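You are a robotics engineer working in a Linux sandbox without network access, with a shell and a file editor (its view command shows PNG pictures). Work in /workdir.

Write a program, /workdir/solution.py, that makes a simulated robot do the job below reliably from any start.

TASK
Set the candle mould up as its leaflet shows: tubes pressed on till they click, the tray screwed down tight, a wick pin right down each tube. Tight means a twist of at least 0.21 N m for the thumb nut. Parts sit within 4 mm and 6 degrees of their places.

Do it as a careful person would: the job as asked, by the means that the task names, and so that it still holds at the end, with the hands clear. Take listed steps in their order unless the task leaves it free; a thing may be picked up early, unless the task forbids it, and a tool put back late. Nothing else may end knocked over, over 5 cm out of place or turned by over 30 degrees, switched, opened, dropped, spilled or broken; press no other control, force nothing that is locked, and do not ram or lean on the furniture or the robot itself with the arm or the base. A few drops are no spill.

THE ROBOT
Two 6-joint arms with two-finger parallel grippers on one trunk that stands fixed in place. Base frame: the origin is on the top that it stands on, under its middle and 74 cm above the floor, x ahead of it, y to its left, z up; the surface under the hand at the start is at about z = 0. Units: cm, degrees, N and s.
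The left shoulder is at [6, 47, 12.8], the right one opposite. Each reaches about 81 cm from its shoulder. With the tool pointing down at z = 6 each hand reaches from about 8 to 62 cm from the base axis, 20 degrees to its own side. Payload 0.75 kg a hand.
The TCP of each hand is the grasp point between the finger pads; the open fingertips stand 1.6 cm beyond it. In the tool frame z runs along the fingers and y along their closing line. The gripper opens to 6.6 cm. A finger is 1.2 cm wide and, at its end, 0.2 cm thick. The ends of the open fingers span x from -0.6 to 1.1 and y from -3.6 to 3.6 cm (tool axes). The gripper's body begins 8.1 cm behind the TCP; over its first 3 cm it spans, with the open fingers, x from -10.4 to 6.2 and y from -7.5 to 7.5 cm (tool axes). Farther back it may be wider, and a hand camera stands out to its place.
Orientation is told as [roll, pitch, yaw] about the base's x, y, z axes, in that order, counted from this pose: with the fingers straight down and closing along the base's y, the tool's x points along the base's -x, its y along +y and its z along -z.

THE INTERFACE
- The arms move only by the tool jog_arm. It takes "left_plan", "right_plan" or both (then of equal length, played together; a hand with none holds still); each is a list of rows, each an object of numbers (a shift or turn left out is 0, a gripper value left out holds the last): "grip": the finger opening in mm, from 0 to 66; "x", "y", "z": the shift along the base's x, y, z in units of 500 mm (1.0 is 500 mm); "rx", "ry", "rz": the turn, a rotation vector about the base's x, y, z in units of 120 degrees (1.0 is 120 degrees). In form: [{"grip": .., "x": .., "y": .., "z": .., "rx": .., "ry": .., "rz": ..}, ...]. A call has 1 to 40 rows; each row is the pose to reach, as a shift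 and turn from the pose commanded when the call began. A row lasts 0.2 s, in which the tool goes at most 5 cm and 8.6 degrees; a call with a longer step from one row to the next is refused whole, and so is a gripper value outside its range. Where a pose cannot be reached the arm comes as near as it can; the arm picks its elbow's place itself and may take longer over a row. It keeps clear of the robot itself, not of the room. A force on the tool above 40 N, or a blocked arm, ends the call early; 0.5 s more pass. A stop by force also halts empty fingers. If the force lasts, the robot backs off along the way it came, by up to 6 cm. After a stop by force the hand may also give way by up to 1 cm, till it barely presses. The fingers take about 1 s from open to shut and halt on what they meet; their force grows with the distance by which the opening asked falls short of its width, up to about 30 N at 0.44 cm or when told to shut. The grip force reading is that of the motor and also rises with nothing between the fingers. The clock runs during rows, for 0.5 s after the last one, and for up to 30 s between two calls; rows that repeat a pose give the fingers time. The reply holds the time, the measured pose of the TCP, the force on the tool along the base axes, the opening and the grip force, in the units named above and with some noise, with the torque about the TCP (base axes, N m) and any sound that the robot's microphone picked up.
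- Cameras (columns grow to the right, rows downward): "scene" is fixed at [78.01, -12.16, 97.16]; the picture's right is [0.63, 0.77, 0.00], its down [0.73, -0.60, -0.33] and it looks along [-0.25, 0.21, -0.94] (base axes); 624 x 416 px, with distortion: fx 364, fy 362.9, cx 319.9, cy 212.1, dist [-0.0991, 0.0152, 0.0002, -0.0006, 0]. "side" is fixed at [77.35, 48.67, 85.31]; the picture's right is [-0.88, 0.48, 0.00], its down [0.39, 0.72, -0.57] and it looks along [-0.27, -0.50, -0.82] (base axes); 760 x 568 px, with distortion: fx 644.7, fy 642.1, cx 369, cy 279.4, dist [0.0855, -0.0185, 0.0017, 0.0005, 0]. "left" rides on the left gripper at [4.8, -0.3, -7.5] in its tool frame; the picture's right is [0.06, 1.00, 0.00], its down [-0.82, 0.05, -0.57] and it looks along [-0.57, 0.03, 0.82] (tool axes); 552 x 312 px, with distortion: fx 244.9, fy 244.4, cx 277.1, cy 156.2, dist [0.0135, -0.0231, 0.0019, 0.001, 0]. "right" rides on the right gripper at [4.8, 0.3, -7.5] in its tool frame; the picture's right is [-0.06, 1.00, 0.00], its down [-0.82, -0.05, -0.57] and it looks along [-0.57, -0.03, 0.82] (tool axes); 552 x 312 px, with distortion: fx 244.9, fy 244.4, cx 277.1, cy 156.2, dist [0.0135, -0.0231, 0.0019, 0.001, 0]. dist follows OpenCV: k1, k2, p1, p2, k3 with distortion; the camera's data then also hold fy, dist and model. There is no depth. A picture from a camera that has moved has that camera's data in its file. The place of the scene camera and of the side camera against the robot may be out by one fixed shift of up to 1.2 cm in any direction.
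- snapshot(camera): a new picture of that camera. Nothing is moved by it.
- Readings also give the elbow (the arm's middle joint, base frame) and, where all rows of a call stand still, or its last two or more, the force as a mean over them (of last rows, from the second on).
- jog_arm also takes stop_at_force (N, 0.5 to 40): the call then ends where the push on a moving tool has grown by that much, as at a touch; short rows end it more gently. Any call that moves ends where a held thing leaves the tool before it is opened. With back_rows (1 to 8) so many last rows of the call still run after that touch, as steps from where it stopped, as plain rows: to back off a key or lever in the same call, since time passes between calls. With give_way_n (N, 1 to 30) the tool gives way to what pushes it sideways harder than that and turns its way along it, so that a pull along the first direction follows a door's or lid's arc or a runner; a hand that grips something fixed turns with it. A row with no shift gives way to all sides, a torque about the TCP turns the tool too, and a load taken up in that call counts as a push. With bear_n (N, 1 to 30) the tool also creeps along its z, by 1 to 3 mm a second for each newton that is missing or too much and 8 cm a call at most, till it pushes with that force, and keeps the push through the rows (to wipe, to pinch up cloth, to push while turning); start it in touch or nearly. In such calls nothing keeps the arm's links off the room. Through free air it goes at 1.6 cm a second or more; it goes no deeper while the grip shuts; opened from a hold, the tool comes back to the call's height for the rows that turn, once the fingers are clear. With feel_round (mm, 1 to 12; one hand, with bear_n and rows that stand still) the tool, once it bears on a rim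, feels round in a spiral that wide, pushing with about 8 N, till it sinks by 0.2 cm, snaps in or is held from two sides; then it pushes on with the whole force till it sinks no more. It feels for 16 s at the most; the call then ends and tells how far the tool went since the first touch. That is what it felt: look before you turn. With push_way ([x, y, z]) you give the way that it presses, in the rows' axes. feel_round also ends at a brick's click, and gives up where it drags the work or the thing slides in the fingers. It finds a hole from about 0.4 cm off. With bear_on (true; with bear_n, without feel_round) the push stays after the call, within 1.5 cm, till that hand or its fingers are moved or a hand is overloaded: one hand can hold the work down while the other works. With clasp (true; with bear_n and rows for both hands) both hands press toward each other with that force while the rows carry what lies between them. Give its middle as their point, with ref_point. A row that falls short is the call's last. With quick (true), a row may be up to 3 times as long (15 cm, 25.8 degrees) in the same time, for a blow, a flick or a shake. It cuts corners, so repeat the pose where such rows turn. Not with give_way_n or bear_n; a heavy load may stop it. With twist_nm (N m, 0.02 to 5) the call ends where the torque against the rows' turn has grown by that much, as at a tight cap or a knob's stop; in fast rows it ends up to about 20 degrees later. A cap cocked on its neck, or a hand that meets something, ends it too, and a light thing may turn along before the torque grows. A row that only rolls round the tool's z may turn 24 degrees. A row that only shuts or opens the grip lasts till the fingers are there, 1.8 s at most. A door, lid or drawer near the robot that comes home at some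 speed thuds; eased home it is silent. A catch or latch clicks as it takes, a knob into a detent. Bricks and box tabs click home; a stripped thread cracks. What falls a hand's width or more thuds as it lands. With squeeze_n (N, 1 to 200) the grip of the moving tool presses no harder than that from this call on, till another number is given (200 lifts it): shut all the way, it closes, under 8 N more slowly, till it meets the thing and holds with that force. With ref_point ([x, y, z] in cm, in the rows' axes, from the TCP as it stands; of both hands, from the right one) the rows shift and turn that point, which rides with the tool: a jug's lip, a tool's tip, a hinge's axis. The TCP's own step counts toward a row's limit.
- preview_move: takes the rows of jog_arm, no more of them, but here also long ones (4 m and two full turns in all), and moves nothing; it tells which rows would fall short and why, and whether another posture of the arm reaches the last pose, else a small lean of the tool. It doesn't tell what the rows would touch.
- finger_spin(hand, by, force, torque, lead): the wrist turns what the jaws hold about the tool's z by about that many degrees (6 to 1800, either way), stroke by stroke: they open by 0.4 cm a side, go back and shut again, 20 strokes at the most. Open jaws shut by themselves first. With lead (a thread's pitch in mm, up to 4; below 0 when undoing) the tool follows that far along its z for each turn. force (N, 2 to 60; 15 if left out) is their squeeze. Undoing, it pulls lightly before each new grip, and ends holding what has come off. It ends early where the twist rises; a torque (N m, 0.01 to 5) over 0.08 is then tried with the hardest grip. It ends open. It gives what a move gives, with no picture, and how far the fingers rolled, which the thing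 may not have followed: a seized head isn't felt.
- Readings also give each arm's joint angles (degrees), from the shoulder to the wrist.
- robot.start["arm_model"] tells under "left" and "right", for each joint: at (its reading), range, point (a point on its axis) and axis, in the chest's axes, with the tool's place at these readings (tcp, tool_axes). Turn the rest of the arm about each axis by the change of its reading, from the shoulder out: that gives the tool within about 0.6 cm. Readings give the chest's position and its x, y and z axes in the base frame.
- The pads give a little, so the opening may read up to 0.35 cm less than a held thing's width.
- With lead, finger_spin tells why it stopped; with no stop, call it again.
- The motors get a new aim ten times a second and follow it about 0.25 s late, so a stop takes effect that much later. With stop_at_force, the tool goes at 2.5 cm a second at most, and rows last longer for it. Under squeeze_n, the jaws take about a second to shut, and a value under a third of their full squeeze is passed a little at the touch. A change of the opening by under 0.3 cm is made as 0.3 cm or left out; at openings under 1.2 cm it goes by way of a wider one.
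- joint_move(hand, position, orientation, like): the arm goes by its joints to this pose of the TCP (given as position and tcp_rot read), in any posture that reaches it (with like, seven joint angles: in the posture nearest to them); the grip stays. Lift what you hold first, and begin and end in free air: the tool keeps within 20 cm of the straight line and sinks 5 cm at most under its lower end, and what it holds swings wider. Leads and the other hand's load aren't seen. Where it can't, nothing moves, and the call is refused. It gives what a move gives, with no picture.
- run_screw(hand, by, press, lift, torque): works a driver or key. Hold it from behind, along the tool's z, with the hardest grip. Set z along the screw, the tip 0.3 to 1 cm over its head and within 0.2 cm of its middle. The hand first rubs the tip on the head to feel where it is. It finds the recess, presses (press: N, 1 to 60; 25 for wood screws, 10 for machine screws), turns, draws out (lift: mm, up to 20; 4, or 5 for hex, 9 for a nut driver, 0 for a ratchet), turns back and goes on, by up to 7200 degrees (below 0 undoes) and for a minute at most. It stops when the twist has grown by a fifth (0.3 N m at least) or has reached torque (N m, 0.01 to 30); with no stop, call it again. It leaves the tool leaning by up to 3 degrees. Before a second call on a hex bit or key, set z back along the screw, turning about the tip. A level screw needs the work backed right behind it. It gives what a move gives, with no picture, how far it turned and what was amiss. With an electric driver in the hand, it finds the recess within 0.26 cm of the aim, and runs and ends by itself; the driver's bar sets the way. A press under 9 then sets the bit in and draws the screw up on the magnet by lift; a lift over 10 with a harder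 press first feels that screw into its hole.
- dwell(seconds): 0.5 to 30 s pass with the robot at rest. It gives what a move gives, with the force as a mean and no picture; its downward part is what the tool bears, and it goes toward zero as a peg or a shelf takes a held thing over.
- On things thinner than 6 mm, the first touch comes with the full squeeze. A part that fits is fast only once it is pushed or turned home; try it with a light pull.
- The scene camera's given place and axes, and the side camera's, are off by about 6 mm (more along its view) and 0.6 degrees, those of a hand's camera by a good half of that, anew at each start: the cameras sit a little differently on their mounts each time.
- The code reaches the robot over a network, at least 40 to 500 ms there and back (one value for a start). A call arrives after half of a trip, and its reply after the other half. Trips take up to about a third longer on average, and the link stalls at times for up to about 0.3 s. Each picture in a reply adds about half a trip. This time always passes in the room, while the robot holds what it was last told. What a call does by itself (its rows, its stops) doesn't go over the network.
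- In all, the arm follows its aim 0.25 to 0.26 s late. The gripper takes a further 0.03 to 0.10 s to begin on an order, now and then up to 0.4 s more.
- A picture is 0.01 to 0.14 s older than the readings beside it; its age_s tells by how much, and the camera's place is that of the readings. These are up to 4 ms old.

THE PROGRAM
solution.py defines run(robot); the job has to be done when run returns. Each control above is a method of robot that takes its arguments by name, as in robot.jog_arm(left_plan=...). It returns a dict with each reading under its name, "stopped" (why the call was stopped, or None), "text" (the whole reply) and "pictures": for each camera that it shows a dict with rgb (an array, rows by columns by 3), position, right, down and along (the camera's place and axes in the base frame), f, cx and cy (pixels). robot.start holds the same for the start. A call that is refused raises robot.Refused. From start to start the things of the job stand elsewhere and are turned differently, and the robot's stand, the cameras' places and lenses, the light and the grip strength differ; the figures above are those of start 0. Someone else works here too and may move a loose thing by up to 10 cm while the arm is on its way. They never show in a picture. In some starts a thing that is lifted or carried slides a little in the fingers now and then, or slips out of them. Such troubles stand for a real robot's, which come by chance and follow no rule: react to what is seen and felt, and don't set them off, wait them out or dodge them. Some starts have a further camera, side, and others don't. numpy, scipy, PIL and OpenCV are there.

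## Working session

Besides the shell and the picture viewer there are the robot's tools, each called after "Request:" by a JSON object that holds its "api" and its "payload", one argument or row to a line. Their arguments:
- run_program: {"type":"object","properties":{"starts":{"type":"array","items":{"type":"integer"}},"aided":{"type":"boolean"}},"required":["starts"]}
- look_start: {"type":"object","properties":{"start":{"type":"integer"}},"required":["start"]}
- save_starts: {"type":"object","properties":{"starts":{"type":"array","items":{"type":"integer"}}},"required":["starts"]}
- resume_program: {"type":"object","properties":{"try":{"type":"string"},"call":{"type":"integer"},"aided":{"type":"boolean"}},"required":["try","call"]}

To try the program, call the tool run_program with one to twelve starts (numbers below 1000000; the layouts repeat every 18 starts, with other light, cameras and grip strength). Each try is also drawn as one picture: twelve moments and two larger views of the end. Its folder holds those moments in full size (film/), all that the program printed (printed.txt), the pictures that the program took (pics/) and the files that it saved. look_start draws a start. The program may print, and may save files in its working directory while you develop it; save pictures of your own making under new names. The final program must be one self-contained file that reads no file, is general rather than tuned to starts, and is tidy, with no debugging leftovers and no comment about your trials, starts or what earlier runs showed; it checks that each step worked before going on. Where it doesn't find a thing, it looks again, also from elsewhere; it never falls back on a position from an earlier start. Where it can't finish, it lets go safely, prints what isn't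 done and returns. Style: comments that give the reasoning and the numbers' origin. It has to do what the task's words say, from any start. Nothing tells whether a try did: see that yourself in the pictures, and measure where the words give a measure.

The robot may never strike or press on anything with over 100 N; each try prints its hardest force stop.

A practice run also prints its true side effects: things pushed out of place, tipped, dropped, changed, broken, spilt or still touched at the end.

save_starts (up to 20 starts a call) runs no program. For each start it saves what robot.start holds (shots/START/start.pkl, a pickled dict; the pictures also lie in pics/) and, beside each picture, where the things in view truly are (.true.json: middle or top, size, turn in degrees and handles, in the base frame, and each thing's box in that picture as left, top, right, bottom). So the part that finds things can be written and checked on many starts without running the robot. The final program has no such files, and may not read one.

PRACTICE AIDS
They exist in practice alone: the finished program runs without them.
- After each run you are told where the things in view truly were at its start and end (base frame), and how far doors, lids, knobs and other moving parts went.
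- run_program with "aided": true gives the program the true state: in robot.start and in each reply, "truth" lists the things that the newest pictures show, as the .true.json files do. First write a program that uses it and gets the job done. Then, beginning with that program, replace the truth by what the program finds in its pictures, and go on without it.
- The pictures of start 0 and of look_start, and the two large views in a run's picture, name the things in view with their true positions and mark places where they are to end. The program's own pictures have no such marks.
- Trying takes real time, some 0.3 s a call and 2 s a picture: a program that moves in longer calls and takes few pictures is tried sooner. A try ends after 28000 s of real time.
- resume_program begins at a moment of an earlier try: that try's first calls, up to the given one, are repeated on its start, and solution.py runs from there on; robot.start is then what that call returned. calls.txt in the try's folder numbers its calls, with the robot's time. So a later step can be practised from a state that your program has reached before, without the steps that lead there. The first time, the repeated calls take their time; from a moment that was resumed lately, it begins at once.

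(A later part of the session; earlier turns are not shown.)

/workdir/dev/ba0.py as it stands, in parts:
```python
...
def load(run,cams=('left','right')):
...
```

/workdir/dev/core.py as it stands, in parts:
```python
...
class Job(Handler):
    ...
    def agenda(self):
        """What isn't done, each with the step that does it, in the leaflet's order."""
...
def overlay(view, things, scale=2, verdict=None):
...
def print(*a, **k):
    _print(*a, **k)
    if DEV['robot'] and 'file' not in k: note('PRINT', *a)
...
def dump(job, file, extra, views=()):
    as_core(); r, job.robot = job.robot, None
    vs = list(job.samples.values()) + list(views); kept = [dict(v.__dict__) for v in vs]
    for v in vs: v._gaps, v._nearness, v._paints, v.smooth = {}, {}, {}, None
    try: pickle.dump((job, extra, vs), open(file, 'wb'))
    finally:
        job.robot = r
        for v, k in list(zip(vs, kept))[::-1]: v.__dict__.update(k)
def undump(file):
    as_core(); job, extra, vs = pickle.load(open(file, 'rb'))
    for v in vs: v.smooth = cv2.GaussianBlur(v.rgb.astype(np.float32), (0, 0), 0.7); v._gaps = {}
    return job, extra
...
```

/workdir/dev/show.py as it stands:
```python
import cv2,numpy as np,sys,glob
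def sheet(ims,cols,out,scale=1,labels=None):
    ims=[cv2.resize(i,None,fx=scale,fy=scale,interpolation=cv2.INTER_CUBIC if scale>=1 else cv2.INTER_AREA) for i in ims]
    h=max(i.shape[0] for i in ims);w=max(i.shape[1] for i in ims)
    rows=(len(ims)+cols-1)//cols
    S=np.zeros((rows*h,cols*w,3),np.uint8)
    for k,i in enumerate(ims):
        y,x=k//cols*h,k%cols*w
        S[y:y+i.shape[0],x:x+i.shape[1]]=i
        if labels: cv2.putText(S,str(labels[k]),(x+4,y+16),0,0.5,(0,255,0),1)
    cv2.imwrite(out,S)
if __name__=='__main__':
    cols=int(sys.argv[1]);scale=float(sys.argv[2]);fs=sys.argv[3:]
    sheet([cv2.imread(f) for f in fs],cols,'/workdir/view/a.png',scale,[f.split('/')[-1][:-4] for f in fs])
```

```bash
cd /workdir; cat src/d_arm.py
```

```text
# ---------------------------------------------------------------------------------------------
# An arm has three sets of joint angles: where it is told to go (aim), what it reads (q), and
# where it truly is. Friction and sag part the first two, the filter's unknowns the last two.
# ---------------------------------------------------------------------------------------------
STICTION = np.array([0.13, 0.5, 0.42, 0.2, 0.25, 0.25])  # degrees that a joint stops short
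BINDING = np.array([0.0, 0.07, 0.0, 0.0, 0.0, 0.0])  # and so much more for each N m of load
DROOP = np.array([0.0, 0.25, -0.08, 0.0, 0.0, 0.0])  # degrees that it sags in any posture
SOFTNESS = np.array([0.0, 0.135, 0.115, 0.5, 0.3, 0.0])  # and so much more for each N m
GIVE = np.array([0.6, 0.17, 0.14, 1.6, 0.75, 1.6])  # degrees that it yields to a N m of pressing
SCATTER = np.array([0.04, 0.2, 0.1, 0.09, 0.09, 0.09])  # degrees by which a short move errs
SLACK = np.array([0.1, 0.12, 0.15, 0.2, 0.22, 0.2])  # degrees of error that vary with posture


def read_pose(reply, side):
    roll, pitch, yaw = reply[side + "_tcp_rot"]
    return pose(rot_z(yaw) @ rot_y(pitch) @ rot_x(roll) @ DOWN, reply[side + "_position"])


class Arm:
    def __init__(self, belief, side, start):
        self.belief, self.side = belief, side
        self.load, self.width = None, 0.0  # what it holds, and how wide that is between the pads
        self.origin = None  # where it took that from
        self.exit = None  # while it is among things, the way by which it can leave
        self.told, self._kin = (Kinematics(start["arm_model"][side], start["chest position"]) for _ in "ab")
        # The unknowns: where the shoulder is (cm), each joint's zero, and its slack (degrees).
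        self.state = np.zeros(15)
        self.span = belief.enrol(self, np.r_[0.7, 0.7, 0.3, 0.6, 0.6, 0.6, 2, 2.2, 2.2, SLACK])
        self.q = self.told.joints(read_pose(start, side))
        self.aim = self.q.copy()
        self.short = np.zeros((2, 6))  # how much more lead each joint has needed lately, either way
        self._pose, self.sighted = None, False
        self.fingers = Thing(belief, "fingers", fingers_shape())
        self.fingers.put(self.pose, doubt(0.02, 0.1), self)
        self.read(start)

    def read(self, reply):
        """Take a new reading. Joints and pose are both rounded, to 0.1 degrees and 0.1 mm;
        together they tell more. The farther the joints went, the more of their slack is new."""
        self.opening, self.squeeze = reply[self.side + "_opening"], reply[self.side + "_gripper_force"]
        self.force = np.array(reply[self.side + "_contact_force"])
        self.torque = np.array(reply[self.side + "_ft_torque"])
        q, m = np.array(reply[self.side + "_joint angles"])[REAL_JOINTS], read_pose(reply, self.side)
        rough, trust = self.told.forward(q), np.repeat((7, 1 / DEG), 3)
        rows = trust[:, None] * twists(pose(place=-m[:3, 3])) @ self.told.joint_twists(q) * DEG
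        off = trust * np.r_[m[:3, 3] - rough[:3, 3], turn_vector(m[:3, :3] @ rough[:3, :3].T)]
        q = q + np.linalg.solve(rows.T @ rows + np.eye(6), rows.T @ off)
        keep = np.exp(-np.abs(q - self.q) / 25 - np.abs(q - self.q).max() / 100)
        slack, cov = slice(self.span.stop - 6, self.span.stop), self.belief.cov
        cov[slack] *= keep[:, None]
        cov[:, slack] *= keep
        cov[slack, slack] += np.diag((1 - keep ** 2) * SLACK ** 2)
        self.q, self.state = q, np.r_[self.state[:9], self.state[9:] * keep]

    @property
    def kin(self):
        self._kin.shoulder = self.told.shoulder + self.state[:3]
        return self._kin

    @property
    def error(self):
        return self.state[3:9] + self.state[9:]

    @property
    def true(self):
        return self.q + self.error

    @property
    def pose(self):
        if self._pose is None or self._pose[0] is not self.q or self._pose[1] is not self.state:
            self._pose = self.q, self.state, self.kin.forward(self.true)
        return self._pose[2]

    def correct(self, delta):
        self.state = self.state + delta

    def since(self, state):
        return self.state - state

    def jacobian(self):
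        j, joints = np.zeros((6, len(self.belief.cov))), self.kin.joint_twists(self.true) * DEG
        j[:, self.span] = np.hstack([np.eye(6, 3), joints, joints])
        return j

    def weight(self, q):
        """Gravity's torque on each joint in N m, with the links as three point masses (kg)."""
        tool, elbow, wrist, _ = self.told.links(q)
        masses = ((0.9, (self.told.shoulder + 2 * elbow) / 3, 2), (0.8, (elbow + 2 * wrist) / 3, 3),
                  (0.9, apply(tool, (0, 0, -12)), 6))
        columns, total = self.told.joint_twists(q), np.zeros(6)
        for mass, at, n in masses:
            total[:n] -= 0.098 * mass * (columns[2] + np.cross(columns[3:].T, at)[:, 2])[:n]
        return total

    def stiction(self, q):
        return STICTION + BINDING * np.abs(self.weight(q))

    def lead(self, q, way):
        """The aim that brings the joints to rest at q when they come that way."""
        return q + way * self.stiction(q) - DROOP - SOFTNESS * self.weight(q)

    def leeway(self, true):
        return self.told.leeway(true - self.error)

    def reach(self, m, leeway=3):
        """The true joints for a pose of the tool, or None if it is out of reach."""
        q = self.kin.joints(m)
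        return q if q is not None and self.leeway(q) >= leeway else None

    def strain(self, q):
        """What a posture costs. With the elbow nearly straight, the robot reads forces that
        aren't there and stops."""
        return max(0, (55 - q[2]) / 12) ** 2 + max(0, (20 - self.leeway(q)) / 8) ** 2

    def parts(self, opening=None, load=True):
        """The hand and what it holds, as balls in the tool's frame."""
        balls = hand_balls(self.opening if opening is None else opening)
        return np.vstack([balls, carried(self.load, self.load.state)]) if load and self.load else balls

    def balls(self, true, parts):
        tool, elbow, wrist, _ = self.kin.links(true)
        t = np.linspace(0, 1, 7)[:-1, None]
        links = np.vstack([self.kin.shoulder + t[2:] * (elbow - self.kin.shoulder), elbow + t * (wrist - elbow)])
        return np.c_[np.vstack([links, apply(tool, parts[:, :3])]), np.r_[np.full(LINKS, 4.2), parts[:, 3]]]


LINKS = 10  # balls along the upper arm and forearm
TRUNK = 12.0  # the robot keeps its arms so far from its own axis


def carried(thing, grip):
    balls = thing.shape.balls()
    return np.c_[apply(grip, balls[:, :3]), balls[:, 3]]


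def between(balls, others):
    return (cdist(balls[:, :3], others[:, :3]) - others[:, 3]).min(1) - balls[:, 3]


class Trouble(Exception):
    """A step didn't work as planned; the caller looks again and tries anew."""


class Rig:
    """The robot with its cameras, and the things on the table."""

    def __init__(self, robot):
        start = robot.start
        self.robot, self.belief, self.things = robot, Belief(), []
        self.random, self.clicks = np.random.default_rng(0), 0
        self.arms = {side: Arm(self.belief, side, start) for side in ("left", "right")}
        self.cameras, self.samples = {}, {}
        for name, picture in start["pictures"].items():  # the doubts are those that are told
            if name in self.arms:
                mount = inverse(read_pose(start, name)) @ given_pose(picture)
                self.cameras[name] = Frame(self.belief, mount, doubt((0.25, 0.25, 0.4), 0.4), self.arms[name])
            else:
                self.cameras[name] = Frame(self.belief, given_pose(picture), doubt((0.8, 0.8, 1.2), 0.6))

    def add(self, name, shape, kind=None):
        self.things.append(Thing(self.belief, name, shape, kind))
        return self.things[-1]

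    def other(self, arm):
        return self.arms["left" if arm.side == "right" else "right"]

    def call(self, name, **arguments):
        try:
            reply = getattr(self.robot, name)(**arguments)
        except self.robot.Refused as refusal:
            raise Trouble("the robot refused a move: %s" % refusal) from refusal
        for arm in self.arms.values():
            arm.read(reply)
        self.clicks += any(sound in str(reply.get("heard")) for sound in ("snap", "click"))
        return reply

    # -- looking --------------------------------------------------------------------------------

    def view(self, name, picture=None):
        picture = picture or self.robot.snapshot(camera=name)["pictures"][name]
        own, view = self.arms.get(name), View(picture, self.cameras[name])
        if own and not own.sighted and own.opening > OPEN - 0.05:
            # The open fingers show how the camera sits on its hand, to 0.3 mm.
            own.sighted = (fit(self.belief, view, [own.fingers], least=0.7)[own.fingers] or 0) >= 0.7
        self.samples[name] = view if not own or own.opening > OPEN - 0.05 else self.samples[name]
        view.hiders = [(thing, inverse(thing.pose)) for thing in self.things if thing.found]
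        for arm in self.arms.values():
            if arm is own:
                for corners in finger_outlines(arm.opening):
                    hull = cv2.convexHull(view.project(apply(arm.pose, corners)).astype(np.int32))
                    cv2.fillPoly(view.covered, [hull], 1)
                view.covered = cv2.dilate(view.covered, np.ones((9, 9), np.uint8))
            else:
                balls = arm.balls(arm.true, arm.parts(load=False))
                view.balls = np.vstack([view.balls, balls * (1, 1, 1, 1.3)])
        return view

    def vantages(self, arm, points, distances, slopes, avoid=None, dislike=lambda sight: 0):
        """Postures from which the arm's camera sees these points, the best one first. `avoid`
        holds balls where the other arm is yet to go, `dislike` prices a line of sight."""
        mount, other, target = self.cameras[arm.side].state, self.other(arm), points.mean(0)
        options = []  # the picture is free between the fingers and, 17 degrees up, beyond their tips
        for far, slope, azimuth, roll, up in itertools.product(
                distances, slopes, range(0, 360, 20), range(0, 360, 45), (0, 17)):
            axes = leaning(azimuth, 90 - slope, roll)
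            q = arm.reach(pose(axes @ rot_x(-up), target - far * axes[:, 2]) @ inverse(mount), 8)
            if q is not None:
                options.append((arm.strain(q) + far / 8 + dislike(axes[:, 2]) + norm(q - arm.true) / 300, q))
        probe, rated = copy.copy(self.samples[arm.side]), []
        probe.hiders = [(thing, inverse(thing.pose)) for thing in self.things if thing.found]
        probe.balls = other.balls(other.true, other.parts(load=False)) * (1, 1, 1, 1.3)
        for cost, q in sorted(options, key=lambda option: option[0]):
            if len(rated) >= 4 and cost > rated[3][0]:
                break
            balls = arm.balls(q, arm.parts(OPEN))
            if self.gaps(arm, balls).min() > 3 and (avoid is None or between(balls, avoid).min() > 4.5):
                probe.pose = arm.kin.forward(q) @ mount
                rated.append((cost + 10 * (1 - probe.shows(points).mean()), q))
                rated.sort(key=lambda option: option[0])
        return [q for _, q in rated[:4]]

    # -- keeping clear --------------------------------------------------------------------------

    def gaps(self, arm, balls, but=(), alone=False, soft=()):
        """From each ball to the table, the trunk, the things and, unless `alone`, the other arm. The
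        `soft` things roll or slide aside, and may be nudged by 0.7 cm."""
        flat = balls.reshape(-1, 4)
        gap = np.minimum(flat[:, 2], np.hypot(flat[:, 0], flat[:, 1]) - TRUNK) - flat[:, 3]
        for thing in self.things:
            if thing.found and thing not in but and thing is not arm.load:
                m = thing.pose
                near = np.linalg.norm(flat[:, :3] - apply(m, thing.middle), axis=1) - flat[:, 3] < thing.radius + 4
                if near.any():
                    off = thing.shape.distance(apply(inverse(m), flat[near, :3])) - flat[near, 3]
                    gap[near] = np.minimum(gap[near], np.maximum(off, 0.07 + off / 10) if thing in soft else off)
        if not alone:
            other = self.other(arm)
            gap = np.minimum(gap, between(flat, other.balls(other.true, other.parts(load=False))) - 1.5)
        return gap.reshape(balls.shape[:-1])

    def clearance(self, arm, path, parts=None, **options):
        parts = arm.parts() if parts is None else parts
        return self.gaps(arm, np.array([arm.balls(q, parts) for q in path]), **options).min(1)

    def route(self, arm, goal, but=()):
        """Corners of a clear path in joint space. It keeps 3 cm off everything, which covers
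        the joints' lag, except near its ends; it tries the direct way, then higher ones."""
        start = arm.true
        ends = self.clearance(arm, [start, goal], but=but)
        places = [arm.balls(q, arm.parts())[:, :3] for q in (start, goal)]

        def clear(a, b):
            path = np.linspace(a, b, int(np.abs((b - a) * (1, 1, 0.8, 0.4, 0.4, 0.3)).max() / 1.5) + 2)
            balls = np.array([arm.balls(q, arm.parts()) for q in path])
            off = [np.linalg.norm(balls[..., :3] - p, axis=2).max(1) for p in places]
            need = np.minimum(3, np.minimum(ends[0] + off[0] / 6, ends[1] + off[1] / 6) - 0.6)
            return (self.gaps(arm, balls, but).min(1) >= need).all()

        def raised(q, by, wild):
            m = arm.kin.forward(q)
            back = unit((arm.kin.shoulder - m[:3, 3]) * (1, 1, 0))
            for pull in (0, 0.4, 0.8):
                above = arm.reach(shifted(m, by * (UP + pull * back)), 0)
                if above is not None:
                    break
            else:
                above = q - (0, by, 0, 0, 0, 0)
            above = above + wild * self.random.standard_normal(6) * (1, 1, 1, 2, 2, 2)
            return above if arm.leeway(above) >= 0 else q

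        options = [(a, b, 0) for a in (0, 5, 12, 22) for b in (0, 5, 12, 22)]
        options.sort(key=sum)
        options += [(*self.random.uniform(3, 35, 2), wild) for wild in np.linspace(2, 25, 80)]
        for up, down, wild in options:
            corners = [start, raised(start, up, wild), raised(goal, down, wild), goal]
            if all(clear(corners[k], corners[k + 1]) for k in (1, 0, 2)):
                return corners
        raise Trouble("no clear way for the %s arm" % arm.side)

    # -- moving ---------------------------------------------------------------------------------

    def play(self, arm, aims, grip=None, **options):
        """Send aims as rows, cut finely enough for the limits on a row and on a call."""
        rows, last = [], arm.aim
        for aim in aims:
            pace = 7 if min(aim[2], last[2]) > 45 else 2.5  # degrees a row; see `strain`
            for n in itertools.count(int(np.abs(aim - last).max() / pace) + 1):
                steps = np.linspace(last, aim, n + 1)
                poses = [arm.told.forward(q) for q in steps]
                if (np.max([apart(a, b) for a, b in zip(poses, poses[1:])], 0) < (4, 8)).all():
                    break
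            rows, last = rows + list(steps[1:]), aim
        while True:
            base, plan = arm.told.forward(arm.aim), []
            for aim in rows[:40]:
                m = arm.told.forward(aim)
                row = np.r_[(m[:3, 3] - base[:3, 3]) / 50, turn_vector(m[:3, :3] @ base[:3, :3].T) / DEG / 120]
                if plan and max(norm(row[:3]), norm(row[3:])) > 1:
                    break
                plan.append(dict(zip(("x", "y", "z", "rx", "ry", "rz"), row.tolist())))
                if grip is not None:
                    plan[-1]["grip"] = float(np.clip(10 * grip, 0, 66))
            reply = self.call("jog_arm", **{arm.side + "_plan": plan}, **options)
            arm.aim, rows = rows[len(plan) - 1], rows[len(plan):]
            if reply["stopped"] or "bear_n" in options:
                arm.aim = arm.q.copy()
            for holder in self.arms.values():
                if holder.load and (holder.opening < holder.width - min(0.5, holder.width / 2)
                                    or holder is arm and "left the tool" in str(reply["stopped"])):
                    thing, holder.load = holder.load, None
                    thing.lose()
                    raise Trouble("the %s slipped out of the fingers" % thing.name)
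            if reply["stopped"] or not rows:
                return reply

    def regain(self, arm):
        """Rows count from the robot's own aim, which is unknown after a stop and drifts by
        millimetres over many calls. A joint_move to where the arm is names it outright."""
        aim = arm.lead(arm.q, 0)
        m = arm.told.forward(aim)
        with contextlib.suppress(Trouble):
            self.call("joint_move", hand=arm.side, position=m[:3, 3].tolist(),
                      orientation=Rotation.from_matrix(m[:3, :3] @ DOWN).as_euler("xyz", True).tolist(),
                      like=np.insert(aim, 2, 0).tolist())
            arm.aim = aim

    def follow(self, arm, path, relax=True, **options):
        """Go along true joint angles, with the aim leading each joint by its friction. At the
        end the lead is taken back, or the joints would creep on by a millimetre a second."""
        aims, last, way = [], arm.q, np.zeros(6)
        for true in path:
            q = true - arm.error
            way = np.where(np.abs(q - last) > 0.02, np.sign(q - last), way)
            if np.abs(q - last).max() > 8:
                aims.append(arm.lead(last + (q - last) / 50, way))
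            aims.append(arm.lead(q, way))
            last = q
        return self.play(arm, aims + [aims[-1]] * 2 + [arm.lead(last, 0)] * relax, **options)

    def travel(self, arm, goal, but=(), grip=None):
        """Go to true joint angles through free air. Friction alone can stop a call, mostly with
        the elbow nearly straight; so stops end it only if they come again at the same place."""
        stops = []
        while True:
            corners = self.route(arm, goal, but)
            if self.clearance(arm, corners[:1], but=but)[0] > 1:
                self.regain(arm)
            path = [b for a, b in zip(corners, corners[1:]) if np.abs(b - a).max() > 0.01]
            if not path or not self.follow(arm, path, grip=grip)["stopped"]:
                return
            stops.append(arm.pose)
            near, earlier = (3, stops[:-1]) if arm.q[2] > 55 else (0.7, stops[:-2])
            if len(stops) > 10 or any(apart(m, arm.pose)[0] < near for m in earlier):
                raise Trouble("the %s arm was stopped on its way" % arm.side)

    def glide(self, arm, goal, step=1.5, **options):
        """Go straight to a true pose, by `step` cm a row. With the elbow nearly straight,
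        friction alone can stop it; then it tries again."""
        for _ in range(3):
            far, angle = apart(arm.pose, goal)
            n = int(max(far, angle / 4) / step) + 1
            path = [arm.reach(blend(arm.pose, goal, (k + 1) / n), -2) for k in range(n)]
            if any(q is None for q in path):
                raise Trouble("out of the %s arm's reach" % arm.side)
            if not self.follow(arm, path, **options)["stopped"]:
                return
            if arm.q[2] > 40:
                break
        raise Trouble("the %s hand met something" % arm.side)

    def settle(self, arm, goal, within, at=None, weights=(1, 1, 1, 3, 3, 3), tries=5):
        """Close in on a true pose by the readings. The miss is taken at the point `at`, with
        weights on its shifts and turns (cm a radian). Every joint that moves adds its own
        scatter, so only those are moved that gain more than that. Tells the miss that is left."""
        weigh = np.diag(weights) @ twists(pose(place=-(goal[:3, 3] if at is None else at)))
        for left in range(tries, -1, -1):
            target = arm.reach(goal, -2)
            if target is None:
                raise Trouble("out of the %s arm's reach" % arm.side)
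            columns = weigh @ arm.kin.joint_twists(arm.true) * DEG
            miss = columns @ (target - arm.true)
            if norm(miss) < within or not left:
                return norm(miss)
            best, noise = (norm(miss) ** 2, []), np.linalg.norm(columns, axis=0) * SCATTER
            for chosen in list(itertools.product((0, 1), repeat=6))[1:]:
                some = columns * chosen
                step = np.linalg.solve(some.T @ some + np.eye(6) * 0.02 ** 2, some.T @ miss)
                best = min(best, (norm(some @ step - miss) ** 2 + norm(noise * chosen) ** 2, list(step)))
            if not best[1]:
                return norm(miss)
            way, q = np.sign(best[1]), arm.q + best[1]
            aim = arm.lead(q, way) + way * arm.short[(way > 0) * 1, range(6)]
            if self.play(arm, [aim] * 3 + [arm.lead(q, 0)])["stopped"]:
                raise Trouble("the %s hand met something" % arm.side)
            arm.short[(way > 0) * 1, range(6)] += 0.4 * (way * (q - arm.q)).clip(-0.4, 0.4)
            arm.short = arm.short.clip(-0.7 * STICTION, 0.7)

    def sink(self, arm, point, depth):
        """Lower a point by a short way, as straight as can be. Near the shoulder's own height, that
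        joint does it alone, while friction holds the others exactly where they are."""
        way = (twists(pose(place=-point)) @ arm.kin.joint_twists(arm.true))[:3, 1] * DEG
        if norm(way[:2]) > 0.06 * abs(way[2]):
            return self.glide(arm, shifted(arm.pose, -depth * UP), step=0.4)
        steps = np.linspace(0, depth, int(abs(depth) / 0.3) + 2)[1:]
        if self.follow(arm, [arm.true - np.eye(6)[1] * d / way[2] for d in steps])["stopped"]:
            raise Trouble("the %s hand met something" % arm.side)

    def press(self, arm, point, pushes, travel):
        """Push straight down at a point of the tool with these forces in turn, till there is a
        click or it has sunk by `travel`. Left to itself, the soft wrist would give way sideways
        and tip the work over; so each joint is told its share, and what still strays is led back."""
        goal, clicks, extra, stopped = arm.pose, self.clicks, np.zeros(6), False
        for push in [*pushes, 0]:
            sunk = apply(goal, point)[2] - apply(arm.pose, point)[2]
            push *= self.clicks == clicks and sunk < travel and not stopped
            q = arm.kin.joints(shifted(goal, -sunk * UP)) - arm.error
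            share = -push / 100 * (twists(pose(place=-apply(arm.pose, point))) @ arm.kin.joint_twists(arm.true))[2]
            extra = (extra + 0.6 * (q - arm.q)) * (push > 0)
            stopped = self.play(arm, [arm.lead(q, (share / 2).clip(-1, 1)) + GIVE * share + extra] * 4)["stopped"]
            if not push:
                return

    def grip(self, arm, opening):
        return self.play(arm, [arm.aim], grip=opening)
```

```bash
cd /workdir; python3 dev/show.py 2 0.55 runs/041_start40/o/0290_scene.jpg runs/041_start50/o/0042_right.jpg 2>&1 | tail -3; ls runs/041_start40/o | tail -32 | tr '\n' ' '
```

```text
0217_right.jpg 0219_left.jpg 0220_right.jpg 0222_left.jpg 0223_right.jpg 0233_left.jpg 0234_right.jpg 0238_right.jpg 0241_right.jpg 0248_right.jpg 0260_scene.jpg 0261_side.jpg 0265_right.jpg 0269_right.jpg 0271_right.jpg 0278_right.jpg 0282_right.jpg 0290_scene.jpg 0291_side.jpg 0294_right.jpg 0297_scene.jpg 0298_side.jpg 0301_right.jpg 0304_scene.jpg 0305_side.jpg 0308_right.jpg 0311_scene.jpg 0312_side.jpg 0315_right.jpg 0318_scene.jpg 0319_side.jpg 0322_right.jpg 
```

View /workdir/view/a.png

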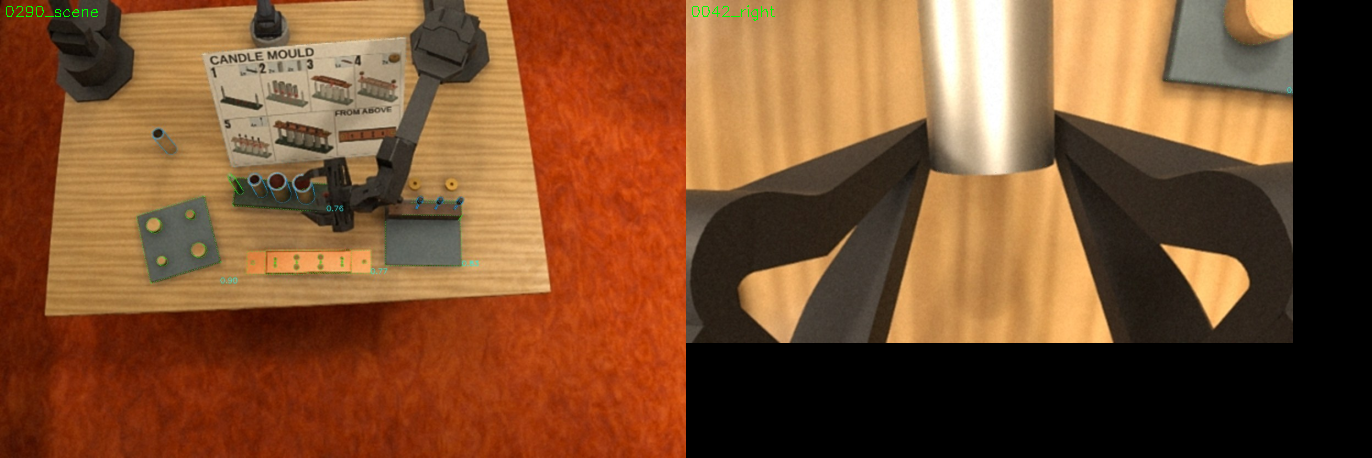

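```bash
cd /workdir/dev; ls | tr '\n' ' '; grep -l -i replay *.py; cat picmap.py; cat t36.py; cat world.py | head -40
```

```text
005_start0.pkl 005_start11.pkl 007_start13.cal 008_start0.cal 008_start7.cal aid.py ba0.py core.py crop.py fingers.pkl g.sh p1.py p2.py p3.py p4.py picmap.py probe_core.py q1.py q10.py q11.py q12.py q13.py q2.py q3.py q4.py q5.py q6.py q7.py q8.py q9.py show.py t1.py t10.py t11.py t12.py t13.py t14.py t15.py t16.py t17.py t18.py t19.py t2.py t20.py t21.py t22.py t23.py t24.py t25.py t26.py t27.py t28.py t29.py t3.py t30.py t31.py t32.py t33.py t34.py t35.py t36.py t37.py t38.py t39.py t4.py t40.py t41.py t42.py t43.py t44.py t45.py t5.py t6.py t7.py t8.py t9.py top.py vis0.py world.py import glob,os,cv2,json,numpy as np
def picture(run,count):
    o=glob.glob('/workdir/runs/%s/o/%04d_*.jpg'%(run,count))[0]; cam=o[:-4].split('_')[-1]
    a=cv2.resize(cv2.imread(o),None,fx=1/8,fy=1/8,interpolation=cv2.INTER_AREA).astype(float)
    best=[]
    for f in glob.glob('/workdir/runs/%s/pics/*_%s.png'%(run,cam)):
        n=int(os.path.basename(f).split('_')[0])
        if -30<n-count<120:
            b=cv2.resize(cv2.imread(f),a.shape[1::-1],interpolation=cv2.INTER_AREA); best.append((np.abs(a-b).mean(),f))
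    f=min(best)[1]; p=json.load(open(f[:-4]+'.json')); p['rgb']=cv2.imread(f)[...,::-1].copy(); p['file']=f
    return p
from world import *
import core
core.note=lambda *a: None
what=sys.argv[2]
for s in range(int(sys.argv[1]),18,2):
    t0=time.time(); out=[]
    if 't' in what:
        j=world(s,0); out.append('T '+desc(j.choose([j.tray],[j.deck])))
    if 'n' in what:
        j=world(s,1)
        for st in j.studs:
            p=j.choose(j.nuts,[st]); out.append('N '+desc(p)+(' det' if p and not p.goal.base else ''))
    if 'p' in what:
        j=world(s,3)
        for k in range(4):
            p=j.choose(j.pins,[h for h in j.holes if not h.thing]); out.append('%s'%desc(p)+(' det' if p and not p.goal.base else ''))
            if not p or not p.goal.base: break
            p.thing.put(p.goal.pose,doubt(.01,.01),j.tray); p.goal.thing=p.thing
    print('%2d'%s,' | '.join(out),'%.0fs'%(time.time()-t0),flush=True)
from core import *
from t9 import truth_of, R
def world(s, stage):
    r=R(); r.start=pickle.load(open(f'/workdir/shots/{s}/start.pkl','rb')); j=Job(r); T=truth_of(s); d=doubt(.01,.01)
    pins=iter(j.pins); nuts=iter(j.nuts)
    if not any(t['name']=='wick pin board' for t in T):
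        P=[t for t in T if t['name']=='wick pin']; c=np.mean([t['centre'] for t in P],0); y=P[0]['yaw']
        T=T+[dict(name='wick pin board',centre=c-rot_z(y)@(0,4.5,0),yaw=y)]
    for t in T:
        n=t['name']; c=np.array(t['centre'],float); flat=pose(rot_z(t['yaw']),(c[0],c[1],0))
        if 'foot' in n: j.foot.put(flat,d)
        elif 'tray' in n: j.tray.put(flat,d)
        elif n=='tube board': j.tube_board.put(flat,d)
        elif n=='wick pin board': j.pin_board.put(flat,d)
        elif 'leaflet' in n: j.leaflet.put((flat@pose(rot_z(180)) if flat[0,1]>0 else flat)@pose(rot_x(-LEAFLET_LEAN),(0,-9.87,0)),d)
        elif n=='wick pin': next(pins).put(pose(None,c-(0,0,PIN_LENGTH/2)),d,None)
        elif 'mould tube' in n and stage<0:
            [u for u in j.tubes if u.kind==n.split()[0] and not u.found][0].put(pose(rot_z(t['yaw'])@rot_x(t.get('tilt',0)),c),d)
    for t in T:
        if 'nut' in t['name']:
            c=np.array(t['centre'],float); o=apply(inverse(j.pin_board.pose),c); k=int(abs(o[1])-8>abs(o[0])-9); out=j.pin_board.pose[:3,k]*np.sign(o[k])
            next(nuts).put(pose(rot_z(heading(out))@rot_y(t['tilt']),c),d)
    for k,(x,kind) in enumerate(SEATS if stage>=0 else ()):
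        t=[t for t in j.tubes if t.kind==kind and not t.found][0]; t.put(j.seats[k].pose,d,j.foot)
    if stage>0: j.tray.put(j.foot.pose@pose(None,(0,0,TUBE_TOP)),d,j.foot)
    if stage>1:
        for n,st in zip(j.nuts,j.studs): n.put(shifted(st.pose,-.8*UP*(stage>2)),d,j.foot); st.thing=n
    j.view('scene',r.start['pictures']['scene'])
    for a in j.arms.values(): a.q=PARKED.copy()
    return j
def desc(p):
    if not p: return '   none   '
    return '%s %4.1f t%2.0f/%2.0f%s e%2.0f/%2.0f'%(p.arm.side[0],p.cost,angle_between(p.take.pose[:3,2],-UP),angle_between(p.give.pose[:3,2],-UP),'^' if p.give.pose[2,0]>0 else 'v',p.arm.reach(p.take.pose)[2],p.arm.reach(p.give.pose)[2])
```

```bash
cd /workdir/runs/041_start50; ls -la log.pkl; ls pics | head -14 | tr '\n' ' '; ls pics/*.png | wc -l; grep -c snapshot calls.txt; head -12 calls.txt | cut -c1-120; cat pics/001_*.json | head -c 600; python3 -c "
import pickle
L=pickle.load(open('log.pkl','rb'))
print([(l[0], list(l[2].get('pictures',{}))) for l in L[:9]])
print({k:(v if k!='rgb' else 0) for k,v in L[0][2]['pictures']['scene'].items()})"
```

```text
-rw-r--r-- 1 agent agent 3819601 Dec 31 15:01 log.pkl
000_left.json 000_left.png 000_right.json 000_right.png 000_scene.json 000_scene.png 000_side.json 000_side.png 007_scene.json 007_scene.png 008_side.json 008_side.png 009_scene.json 009_scene.png 196
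192
1 23.2 s joint_move
2 26.9 s jog_arm
3 27.9 s joint_move
4 32.1 s jog_arm
5 32.4 s snapshot
6 32.9 s snapshot
7 43.1 s snapshot
8 43.7 s snapshot
9 45.1 s joint_move
10 49.5 s jog_arm
11 49.7 s snapshot
12 51.2 s joint_move
[('start', ['scene', 'right', 'left', 'side']), ('joint_move', []), ('jog_arm', []), ('joint_move', []), ('jog_arm', []), ('snapshot', []), ('snapshot', []), ('snapshot', []), ('snapshot', [])]
{'position': array([ 84.88,  -9.21, 106.75]), 'right': array([0.5131, 0.8583, 0.    ]), 'down': array([ 0.825 , -0.4932, -0.2761]), 'along': array([-0.2369,  0.1417, -0.9611]), 'f': 403.4, 'cx': 319.9, 'cy': 212.1, 'fy': 402.2, 'dist': array([-0.0991,  0.0152,  0.0002, -0.0006,  0.    ]), 'model': 'radial', 'age_s': 0.043, 'rgb': 0}cat: 'pics/001_*.json': No such file or directory
```

```bash
cd /workdir/dev; cat > replay.py <<'EOF'
from core import *
import core, glob, json
class Done(BaseException): pass
class Replay:
    """Gives back the logged replies of a run, in order."""
    class Refused(Exception): pass
    def __init__(s, run, count=0, stop=1e9):
        d='/workdir/runs/%s/'%run; L=pickle.load(open(d+'log.pkl','rb')); s.start=L[0][2]; s.stop=stop
        pics=[f for f in sorted(glob.glob(d+'pics/*.png'),key=lambda f:int(os.path.basename(f).split('_')[0])) if not os.path.basename(f).startswith('000')]
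        pics=iter(pics); s.calls={l[4]:(l[0],l[1],l[2] if l[0]!='snapshot' else next(pics)) for l in L[1:]}
        s.count=count; s.time=0
    def picture(s,n):
        f=s.calls[n][2]; p={k:np.array(v) if isinstance(v,list) else v for k,v in json.load(open(f[:-4]+'.json')).items()}; p['rgb']=cv2.imread(f)[...,::-1].copy(); return p
    def __getattr__(s,name):
        def f(**k):
            if s.count>=s.stop: raise Done()
            s.count+=1; n,kk,r=s.calls[s.count]
            assert n==name,(s.count,n,name)
            if n=='snapshot':
                assert kk==k,(kk,k); return {'pictures':{k['camera']:s.picture(s.count)}}
            return r
        return f
def at(run,ck,stop=1e9):
    job,count=undump('/workdir/runs/%s/%s.ck'%(run,ck)); job.robot=Replay(run,count,stop); return job
def step(job):
    try: next(job.agenda())[1]()
    except Done: pass
def save(view,things,file='../view/a.png',scale=2): cv2.imwrite(file,overlay(view,things,scale))
EOF
cat > t46.py <<'EOF'
from replay import *
j=at('041_start50','c0027',41)
step(j)
arm=j.arms['right']; th=arm.load
dump(j,'/tmp/s50.pk',41)
EOF
time python3 t46.py | tail -4 | cut -c1-150; sed -n '/^class Trace/,$p' ../src/c_vision.py
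```

```text
   0   settle right [ 34.88 -32.92   3.66]/25 0.15 -> 0.10 (0.0s)
   0   settle right [ 34.85 -32.58   2.94]/25 0.15 -> 0.11 (0.0s)
   0   grip right 0 -> open 6.60 4.04 (0.0s)
   0    LOAD stout slid 1 moved [-0.  0. -0.] [0. 0. 0.] open 4.04 t 0
class Trace:
    """The edges of a thing that a view should show, and how they move with the thing."""

    def __init__(self, view, thing, anywhere=None):
        m = thing.pose if anywhere is None else anywhere
        eye = apply(inverse(m), view.eye)
        points, steps = thing.shape.edges(eye)
        ok = ~thing.shape.hides(points, eye, -0.02)
        if anywhere is None:
            ok[ok] = view.shows(apply(m, points[ok]), but=thing)
        self.points = apply(m, points[ok])
        self.uv = view.project(self.points)
        along = 20 * (view.project(apply(m, points[ok] + steps[ok] / 20)) - self.uv)
        self.lengths = np.linalg.norm(along, axis=1).clip(1e-6)
        self.normals = along[:, ::-1] * (1, -1) / self.lengths[:, None]
        self.weights = np.minimum(self.lengths / 3, 1)  # points under 3 pixels apart tell the same
        self.thing, self.view, self.weight, self.pose = thing, view, self.weights.sum(), m

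    def spots(self):
        """Points on the thing that should have its colour, and points round it that shouldn't."""
        shape, back = self.thing.shape, inverse(self.pose)
        eye = apply(back, self.view.eye)
        points, steps = (p[::len(self.points) // 40 + 1] for p in shape.edges(eye))
        aside = np.cross(steps, points - eye)
        off = 0.2 + 1.5 * norm(eye) / self.view.focal[0]  # beyond the blur of the outline
        aside *= off / np.linalg.norm(aside, axis=1, keepdims=True).clip(1e-9)
        halo = np.vstack([points + aside, points - aside])
        halo = halo[~shape.hides(2 * halo - eye, eye, off / 2)]
        return apply(self.pose, shape.spots[~shape.hides(shape.spots, eye, -0.05)]), apply(self.pose, halo)

    def colour(self):
        """How well the thing's colour fills its outline and ends there, 0 to 1."""
        inside, outside = (self.view.painted(self.thing.shape.paint, self.view.project(
            spots[self.view.shows(spots, but=self.thing)])) for spots in self.spots())
        return max(0.0, (inside.sum() + 0.3) / (len(inside) + 1) - outside.sum() / (len(outside) + 1))

    def motion(self):
        """N x 2 x 6: pixels for a shift and turn about the origin."""
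        by_shift = np.stack([(self.view.project(self.points + e) - self.uv) * 100
                             for e in np.eye(3) / 100], -1)
        return np.concatenate([by_shift, np.cross(self.points[:, None], by_shift)], -1)

    def support(self):
        """The share of the edges that the picture has within a pixel; chance gives about 0.15."""
        if self.weight < 3:
            return 0.0
        at = self.view.way(self.normals), *np.round(self.uv.T[::-1]).astype(int)
        there = self.view.gaps(self.thing.shape.paint)[at]
        return float(self.weights @ (there < 1.2) / self.weight)


def gather(view, things):
    view.pose = view.camera.pose
    view.hiders = [(thing, inverse(thing.pose)) for thing, _ in view.hiders]
    traces = [t for t in (Trace(view, thing) for thing in things) if t.weight >= 6]
    camera = view.camera.jacobian()
    return traces, np.vstack([t.thing.jacobian() - camera for t in traces] or [camera[:0]])


def search(belief, view, things, within):
    """Draw guesses from the doubt and anneal them onto the edges, so that the fit that follows
    starts within a pixel or two. Tells by how many pixels the edges were moved."""
    traces, jacobian = gather(view, things)
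    if not traces:
        return 0.0
    values, vectors = np.linalg.eigh(jacobian @ belief.cov @ jacobian.T)
    values = values.clip(1e-12)
    root = vectors * np.sqrt(values)
    moves = np.concatenate([t.motion() @ root[6 * k:6 * k + 6] for k, t in enumerate(traces)])
    uv, normals, weights = (np.concatenate([getattr(t, name) for t in traces])
                            for name in ("uv", "normals", "weights"))
    total, thin = weights.sum(), slice(None, None, len(uv) // 300 + 1)
    moves, uv, normals, weights = moves[thin], uv[thin], normals[thin], weights[thin] / weights[thin].sum()
    across = np.einsum("ni,nik->nk", normals * np.sqrt(weights)[:, None], moves)
    _, pixels, modes = np.linalg.svd(across, full_matrices=False)
    pixels, modes = pixels[pixels > 0.3][:8], modes[pixels > 0.3][:8]
    if not len(pixels) or pixels[0] < 0.8:
        return 0.0
    most = within * view.focal[0] / norm(traces[0].points.mean(0) - view.eye)
    pixels, modes = np.minimum(pixels, most), modes * np.minimum(1, most / pixels)[:, None]
    moves = (moves @ modes.T).reshape(-1, len(modes)).T.astype(np.float32)
    ways, gain = view.way(normals), min(60.0, 0.7 * total)
    random = np.random.default_rng(len(uv))
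    guesses = random.standard_normal((1600 if pixels[0] > 3 else 400, len(modes))) * 1.3
    guesses[0] = 0
    for blur in [b for b in (5, 2.5, 2.5) if b < pixels[0]] + [1.2, 1.2]:
        at = uv.astype(np.float32) + (guesses.astype(np.float32) @ moves).reshape(len(guesses), -1, 2)
        score = gain * view.nearness(traces[0].thing.shape.paint, blur, ways, at) @ weights - (guesses ** 2).sum(1) / 2
        best = guesses[np.argsort(-score)[:25]]
        scatter = random.standard_normal((500, len(modes))) * np.minimum(0.5, 0.5 * blur / pixels)
        guesses = np.vstack([best, np.tile(best, (20, 1)) + scatter])
    belief.correct(belief.cov @ jacobian.T @ (vectors / np.sqrt(values)) @ modes.T @ best[0])
    return norm(best[0] * pixels)


def refine(belief, view, things, before):
    """One step of the iterated filter from `before`, the state that the doubt is about. Each
    edge point picks among the picture's edges by contrast and nearness, ever more strictly."""
    traces, jacobian = gather(view, things)
    if not traces:
        return belief.cov
    so_far = np.zeros(len(belief.cov))
    for member, state in zip(belief.members, before):
        so_far[member.span] = member.since(state)
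    rows = [np.einsum("ni,nik->nk", t.normals, t.motion()) for t in traces]
    found = [view.crossings(t.thing.shape.paint, t.uv, t.normals) for t in traces]
    reach = belief.cov @ jacobian.T
    spread, now = jacobian @ reach, jacobian @ so_far
    # A shape's sizes and the edges' own bias make all points of a thing err together.
    common = block_diag(*[(lambda s: s @ s.T)(twists(pose(place=t.points.mean(0))) * doubt(
        0.008 + 0.0005 * norm(t.points.mean(0) - view.eye), 0.06)) for t in traces])
    step = np.zeros(len(jacobian))
    for strict in (2.0, 1.5, 1.2, 1.0, 0.8, 0.8):
        blocks, pulls = [], []
        for k, (trace, row, (offsets, contrast)) in enumerate(zip(traces, rows, found)):
            miss = offsets - (row @ step[6 * k:6 * k + 6])[:, None]
            liking = contrast.clip(0, 0.2) * np.exp(-0.5 * (miss / strict) ** 2)
            pick = np.arange(len(miss)), liking.argmax(1)
            weight = (trace.weights * liking[pick] ** 2 / (liking[pick] + 0.04) / (liking.sum(1) + 1e-9)
                      / (1 + (miss[pick] / strict) ** 2) / 0.6 ** 2)
            blocks.append(row.T @ (row * weight[:, None]))
            pulls.append(row.T @ (weight * offsets[pick]))
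        information = block_diag(*blocks)
        damping = np.linalg.inv(np.eye(len(step)) + information @ (spread + common))
        pull = damping @ (np.concatenate(pulls) + information @ now)
        step = (spread + common) @ pull - now
    belief.correct(reach @ pull - so_far)
    cov = belief.cov - reach @ damping @ information @ reach.T
    return (cov + cov.T) / 2


def fit(belief, view, things, least=0.3, within=4.0):
    """Correct the belief by these things' edges. Tells each thing's support, None for one that
    is out of sight. A thing with less than `least` isn't where it was thought to be, and
    is left out. It is looked for about `within` cm at most."""
    before, verdict = belief.save(), dict.fromkeys(things)
    while things:
        if search(belief, view, things, within) > 12:  # so far, the edges' motion isn't linear
            search(belief, view, things, within)
        refine(belief, view, things, before[1])
        cov = refine(belief, view, things, before[1])
        seen = {t.thing: t.support() for t in gather(view, things)[0]}
        verdict.update(seen)
        if seen and min(seen.values()) >= least:
            belief.cov = cov
            break
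        belief.restore(before)
        things = [thing for thing in seen if thing is not min(seen, key=seen.get)]
    gather(view, [])
    return verdict
real	0m33.028s
user	0m34.955s
sys	0m0.287s
```

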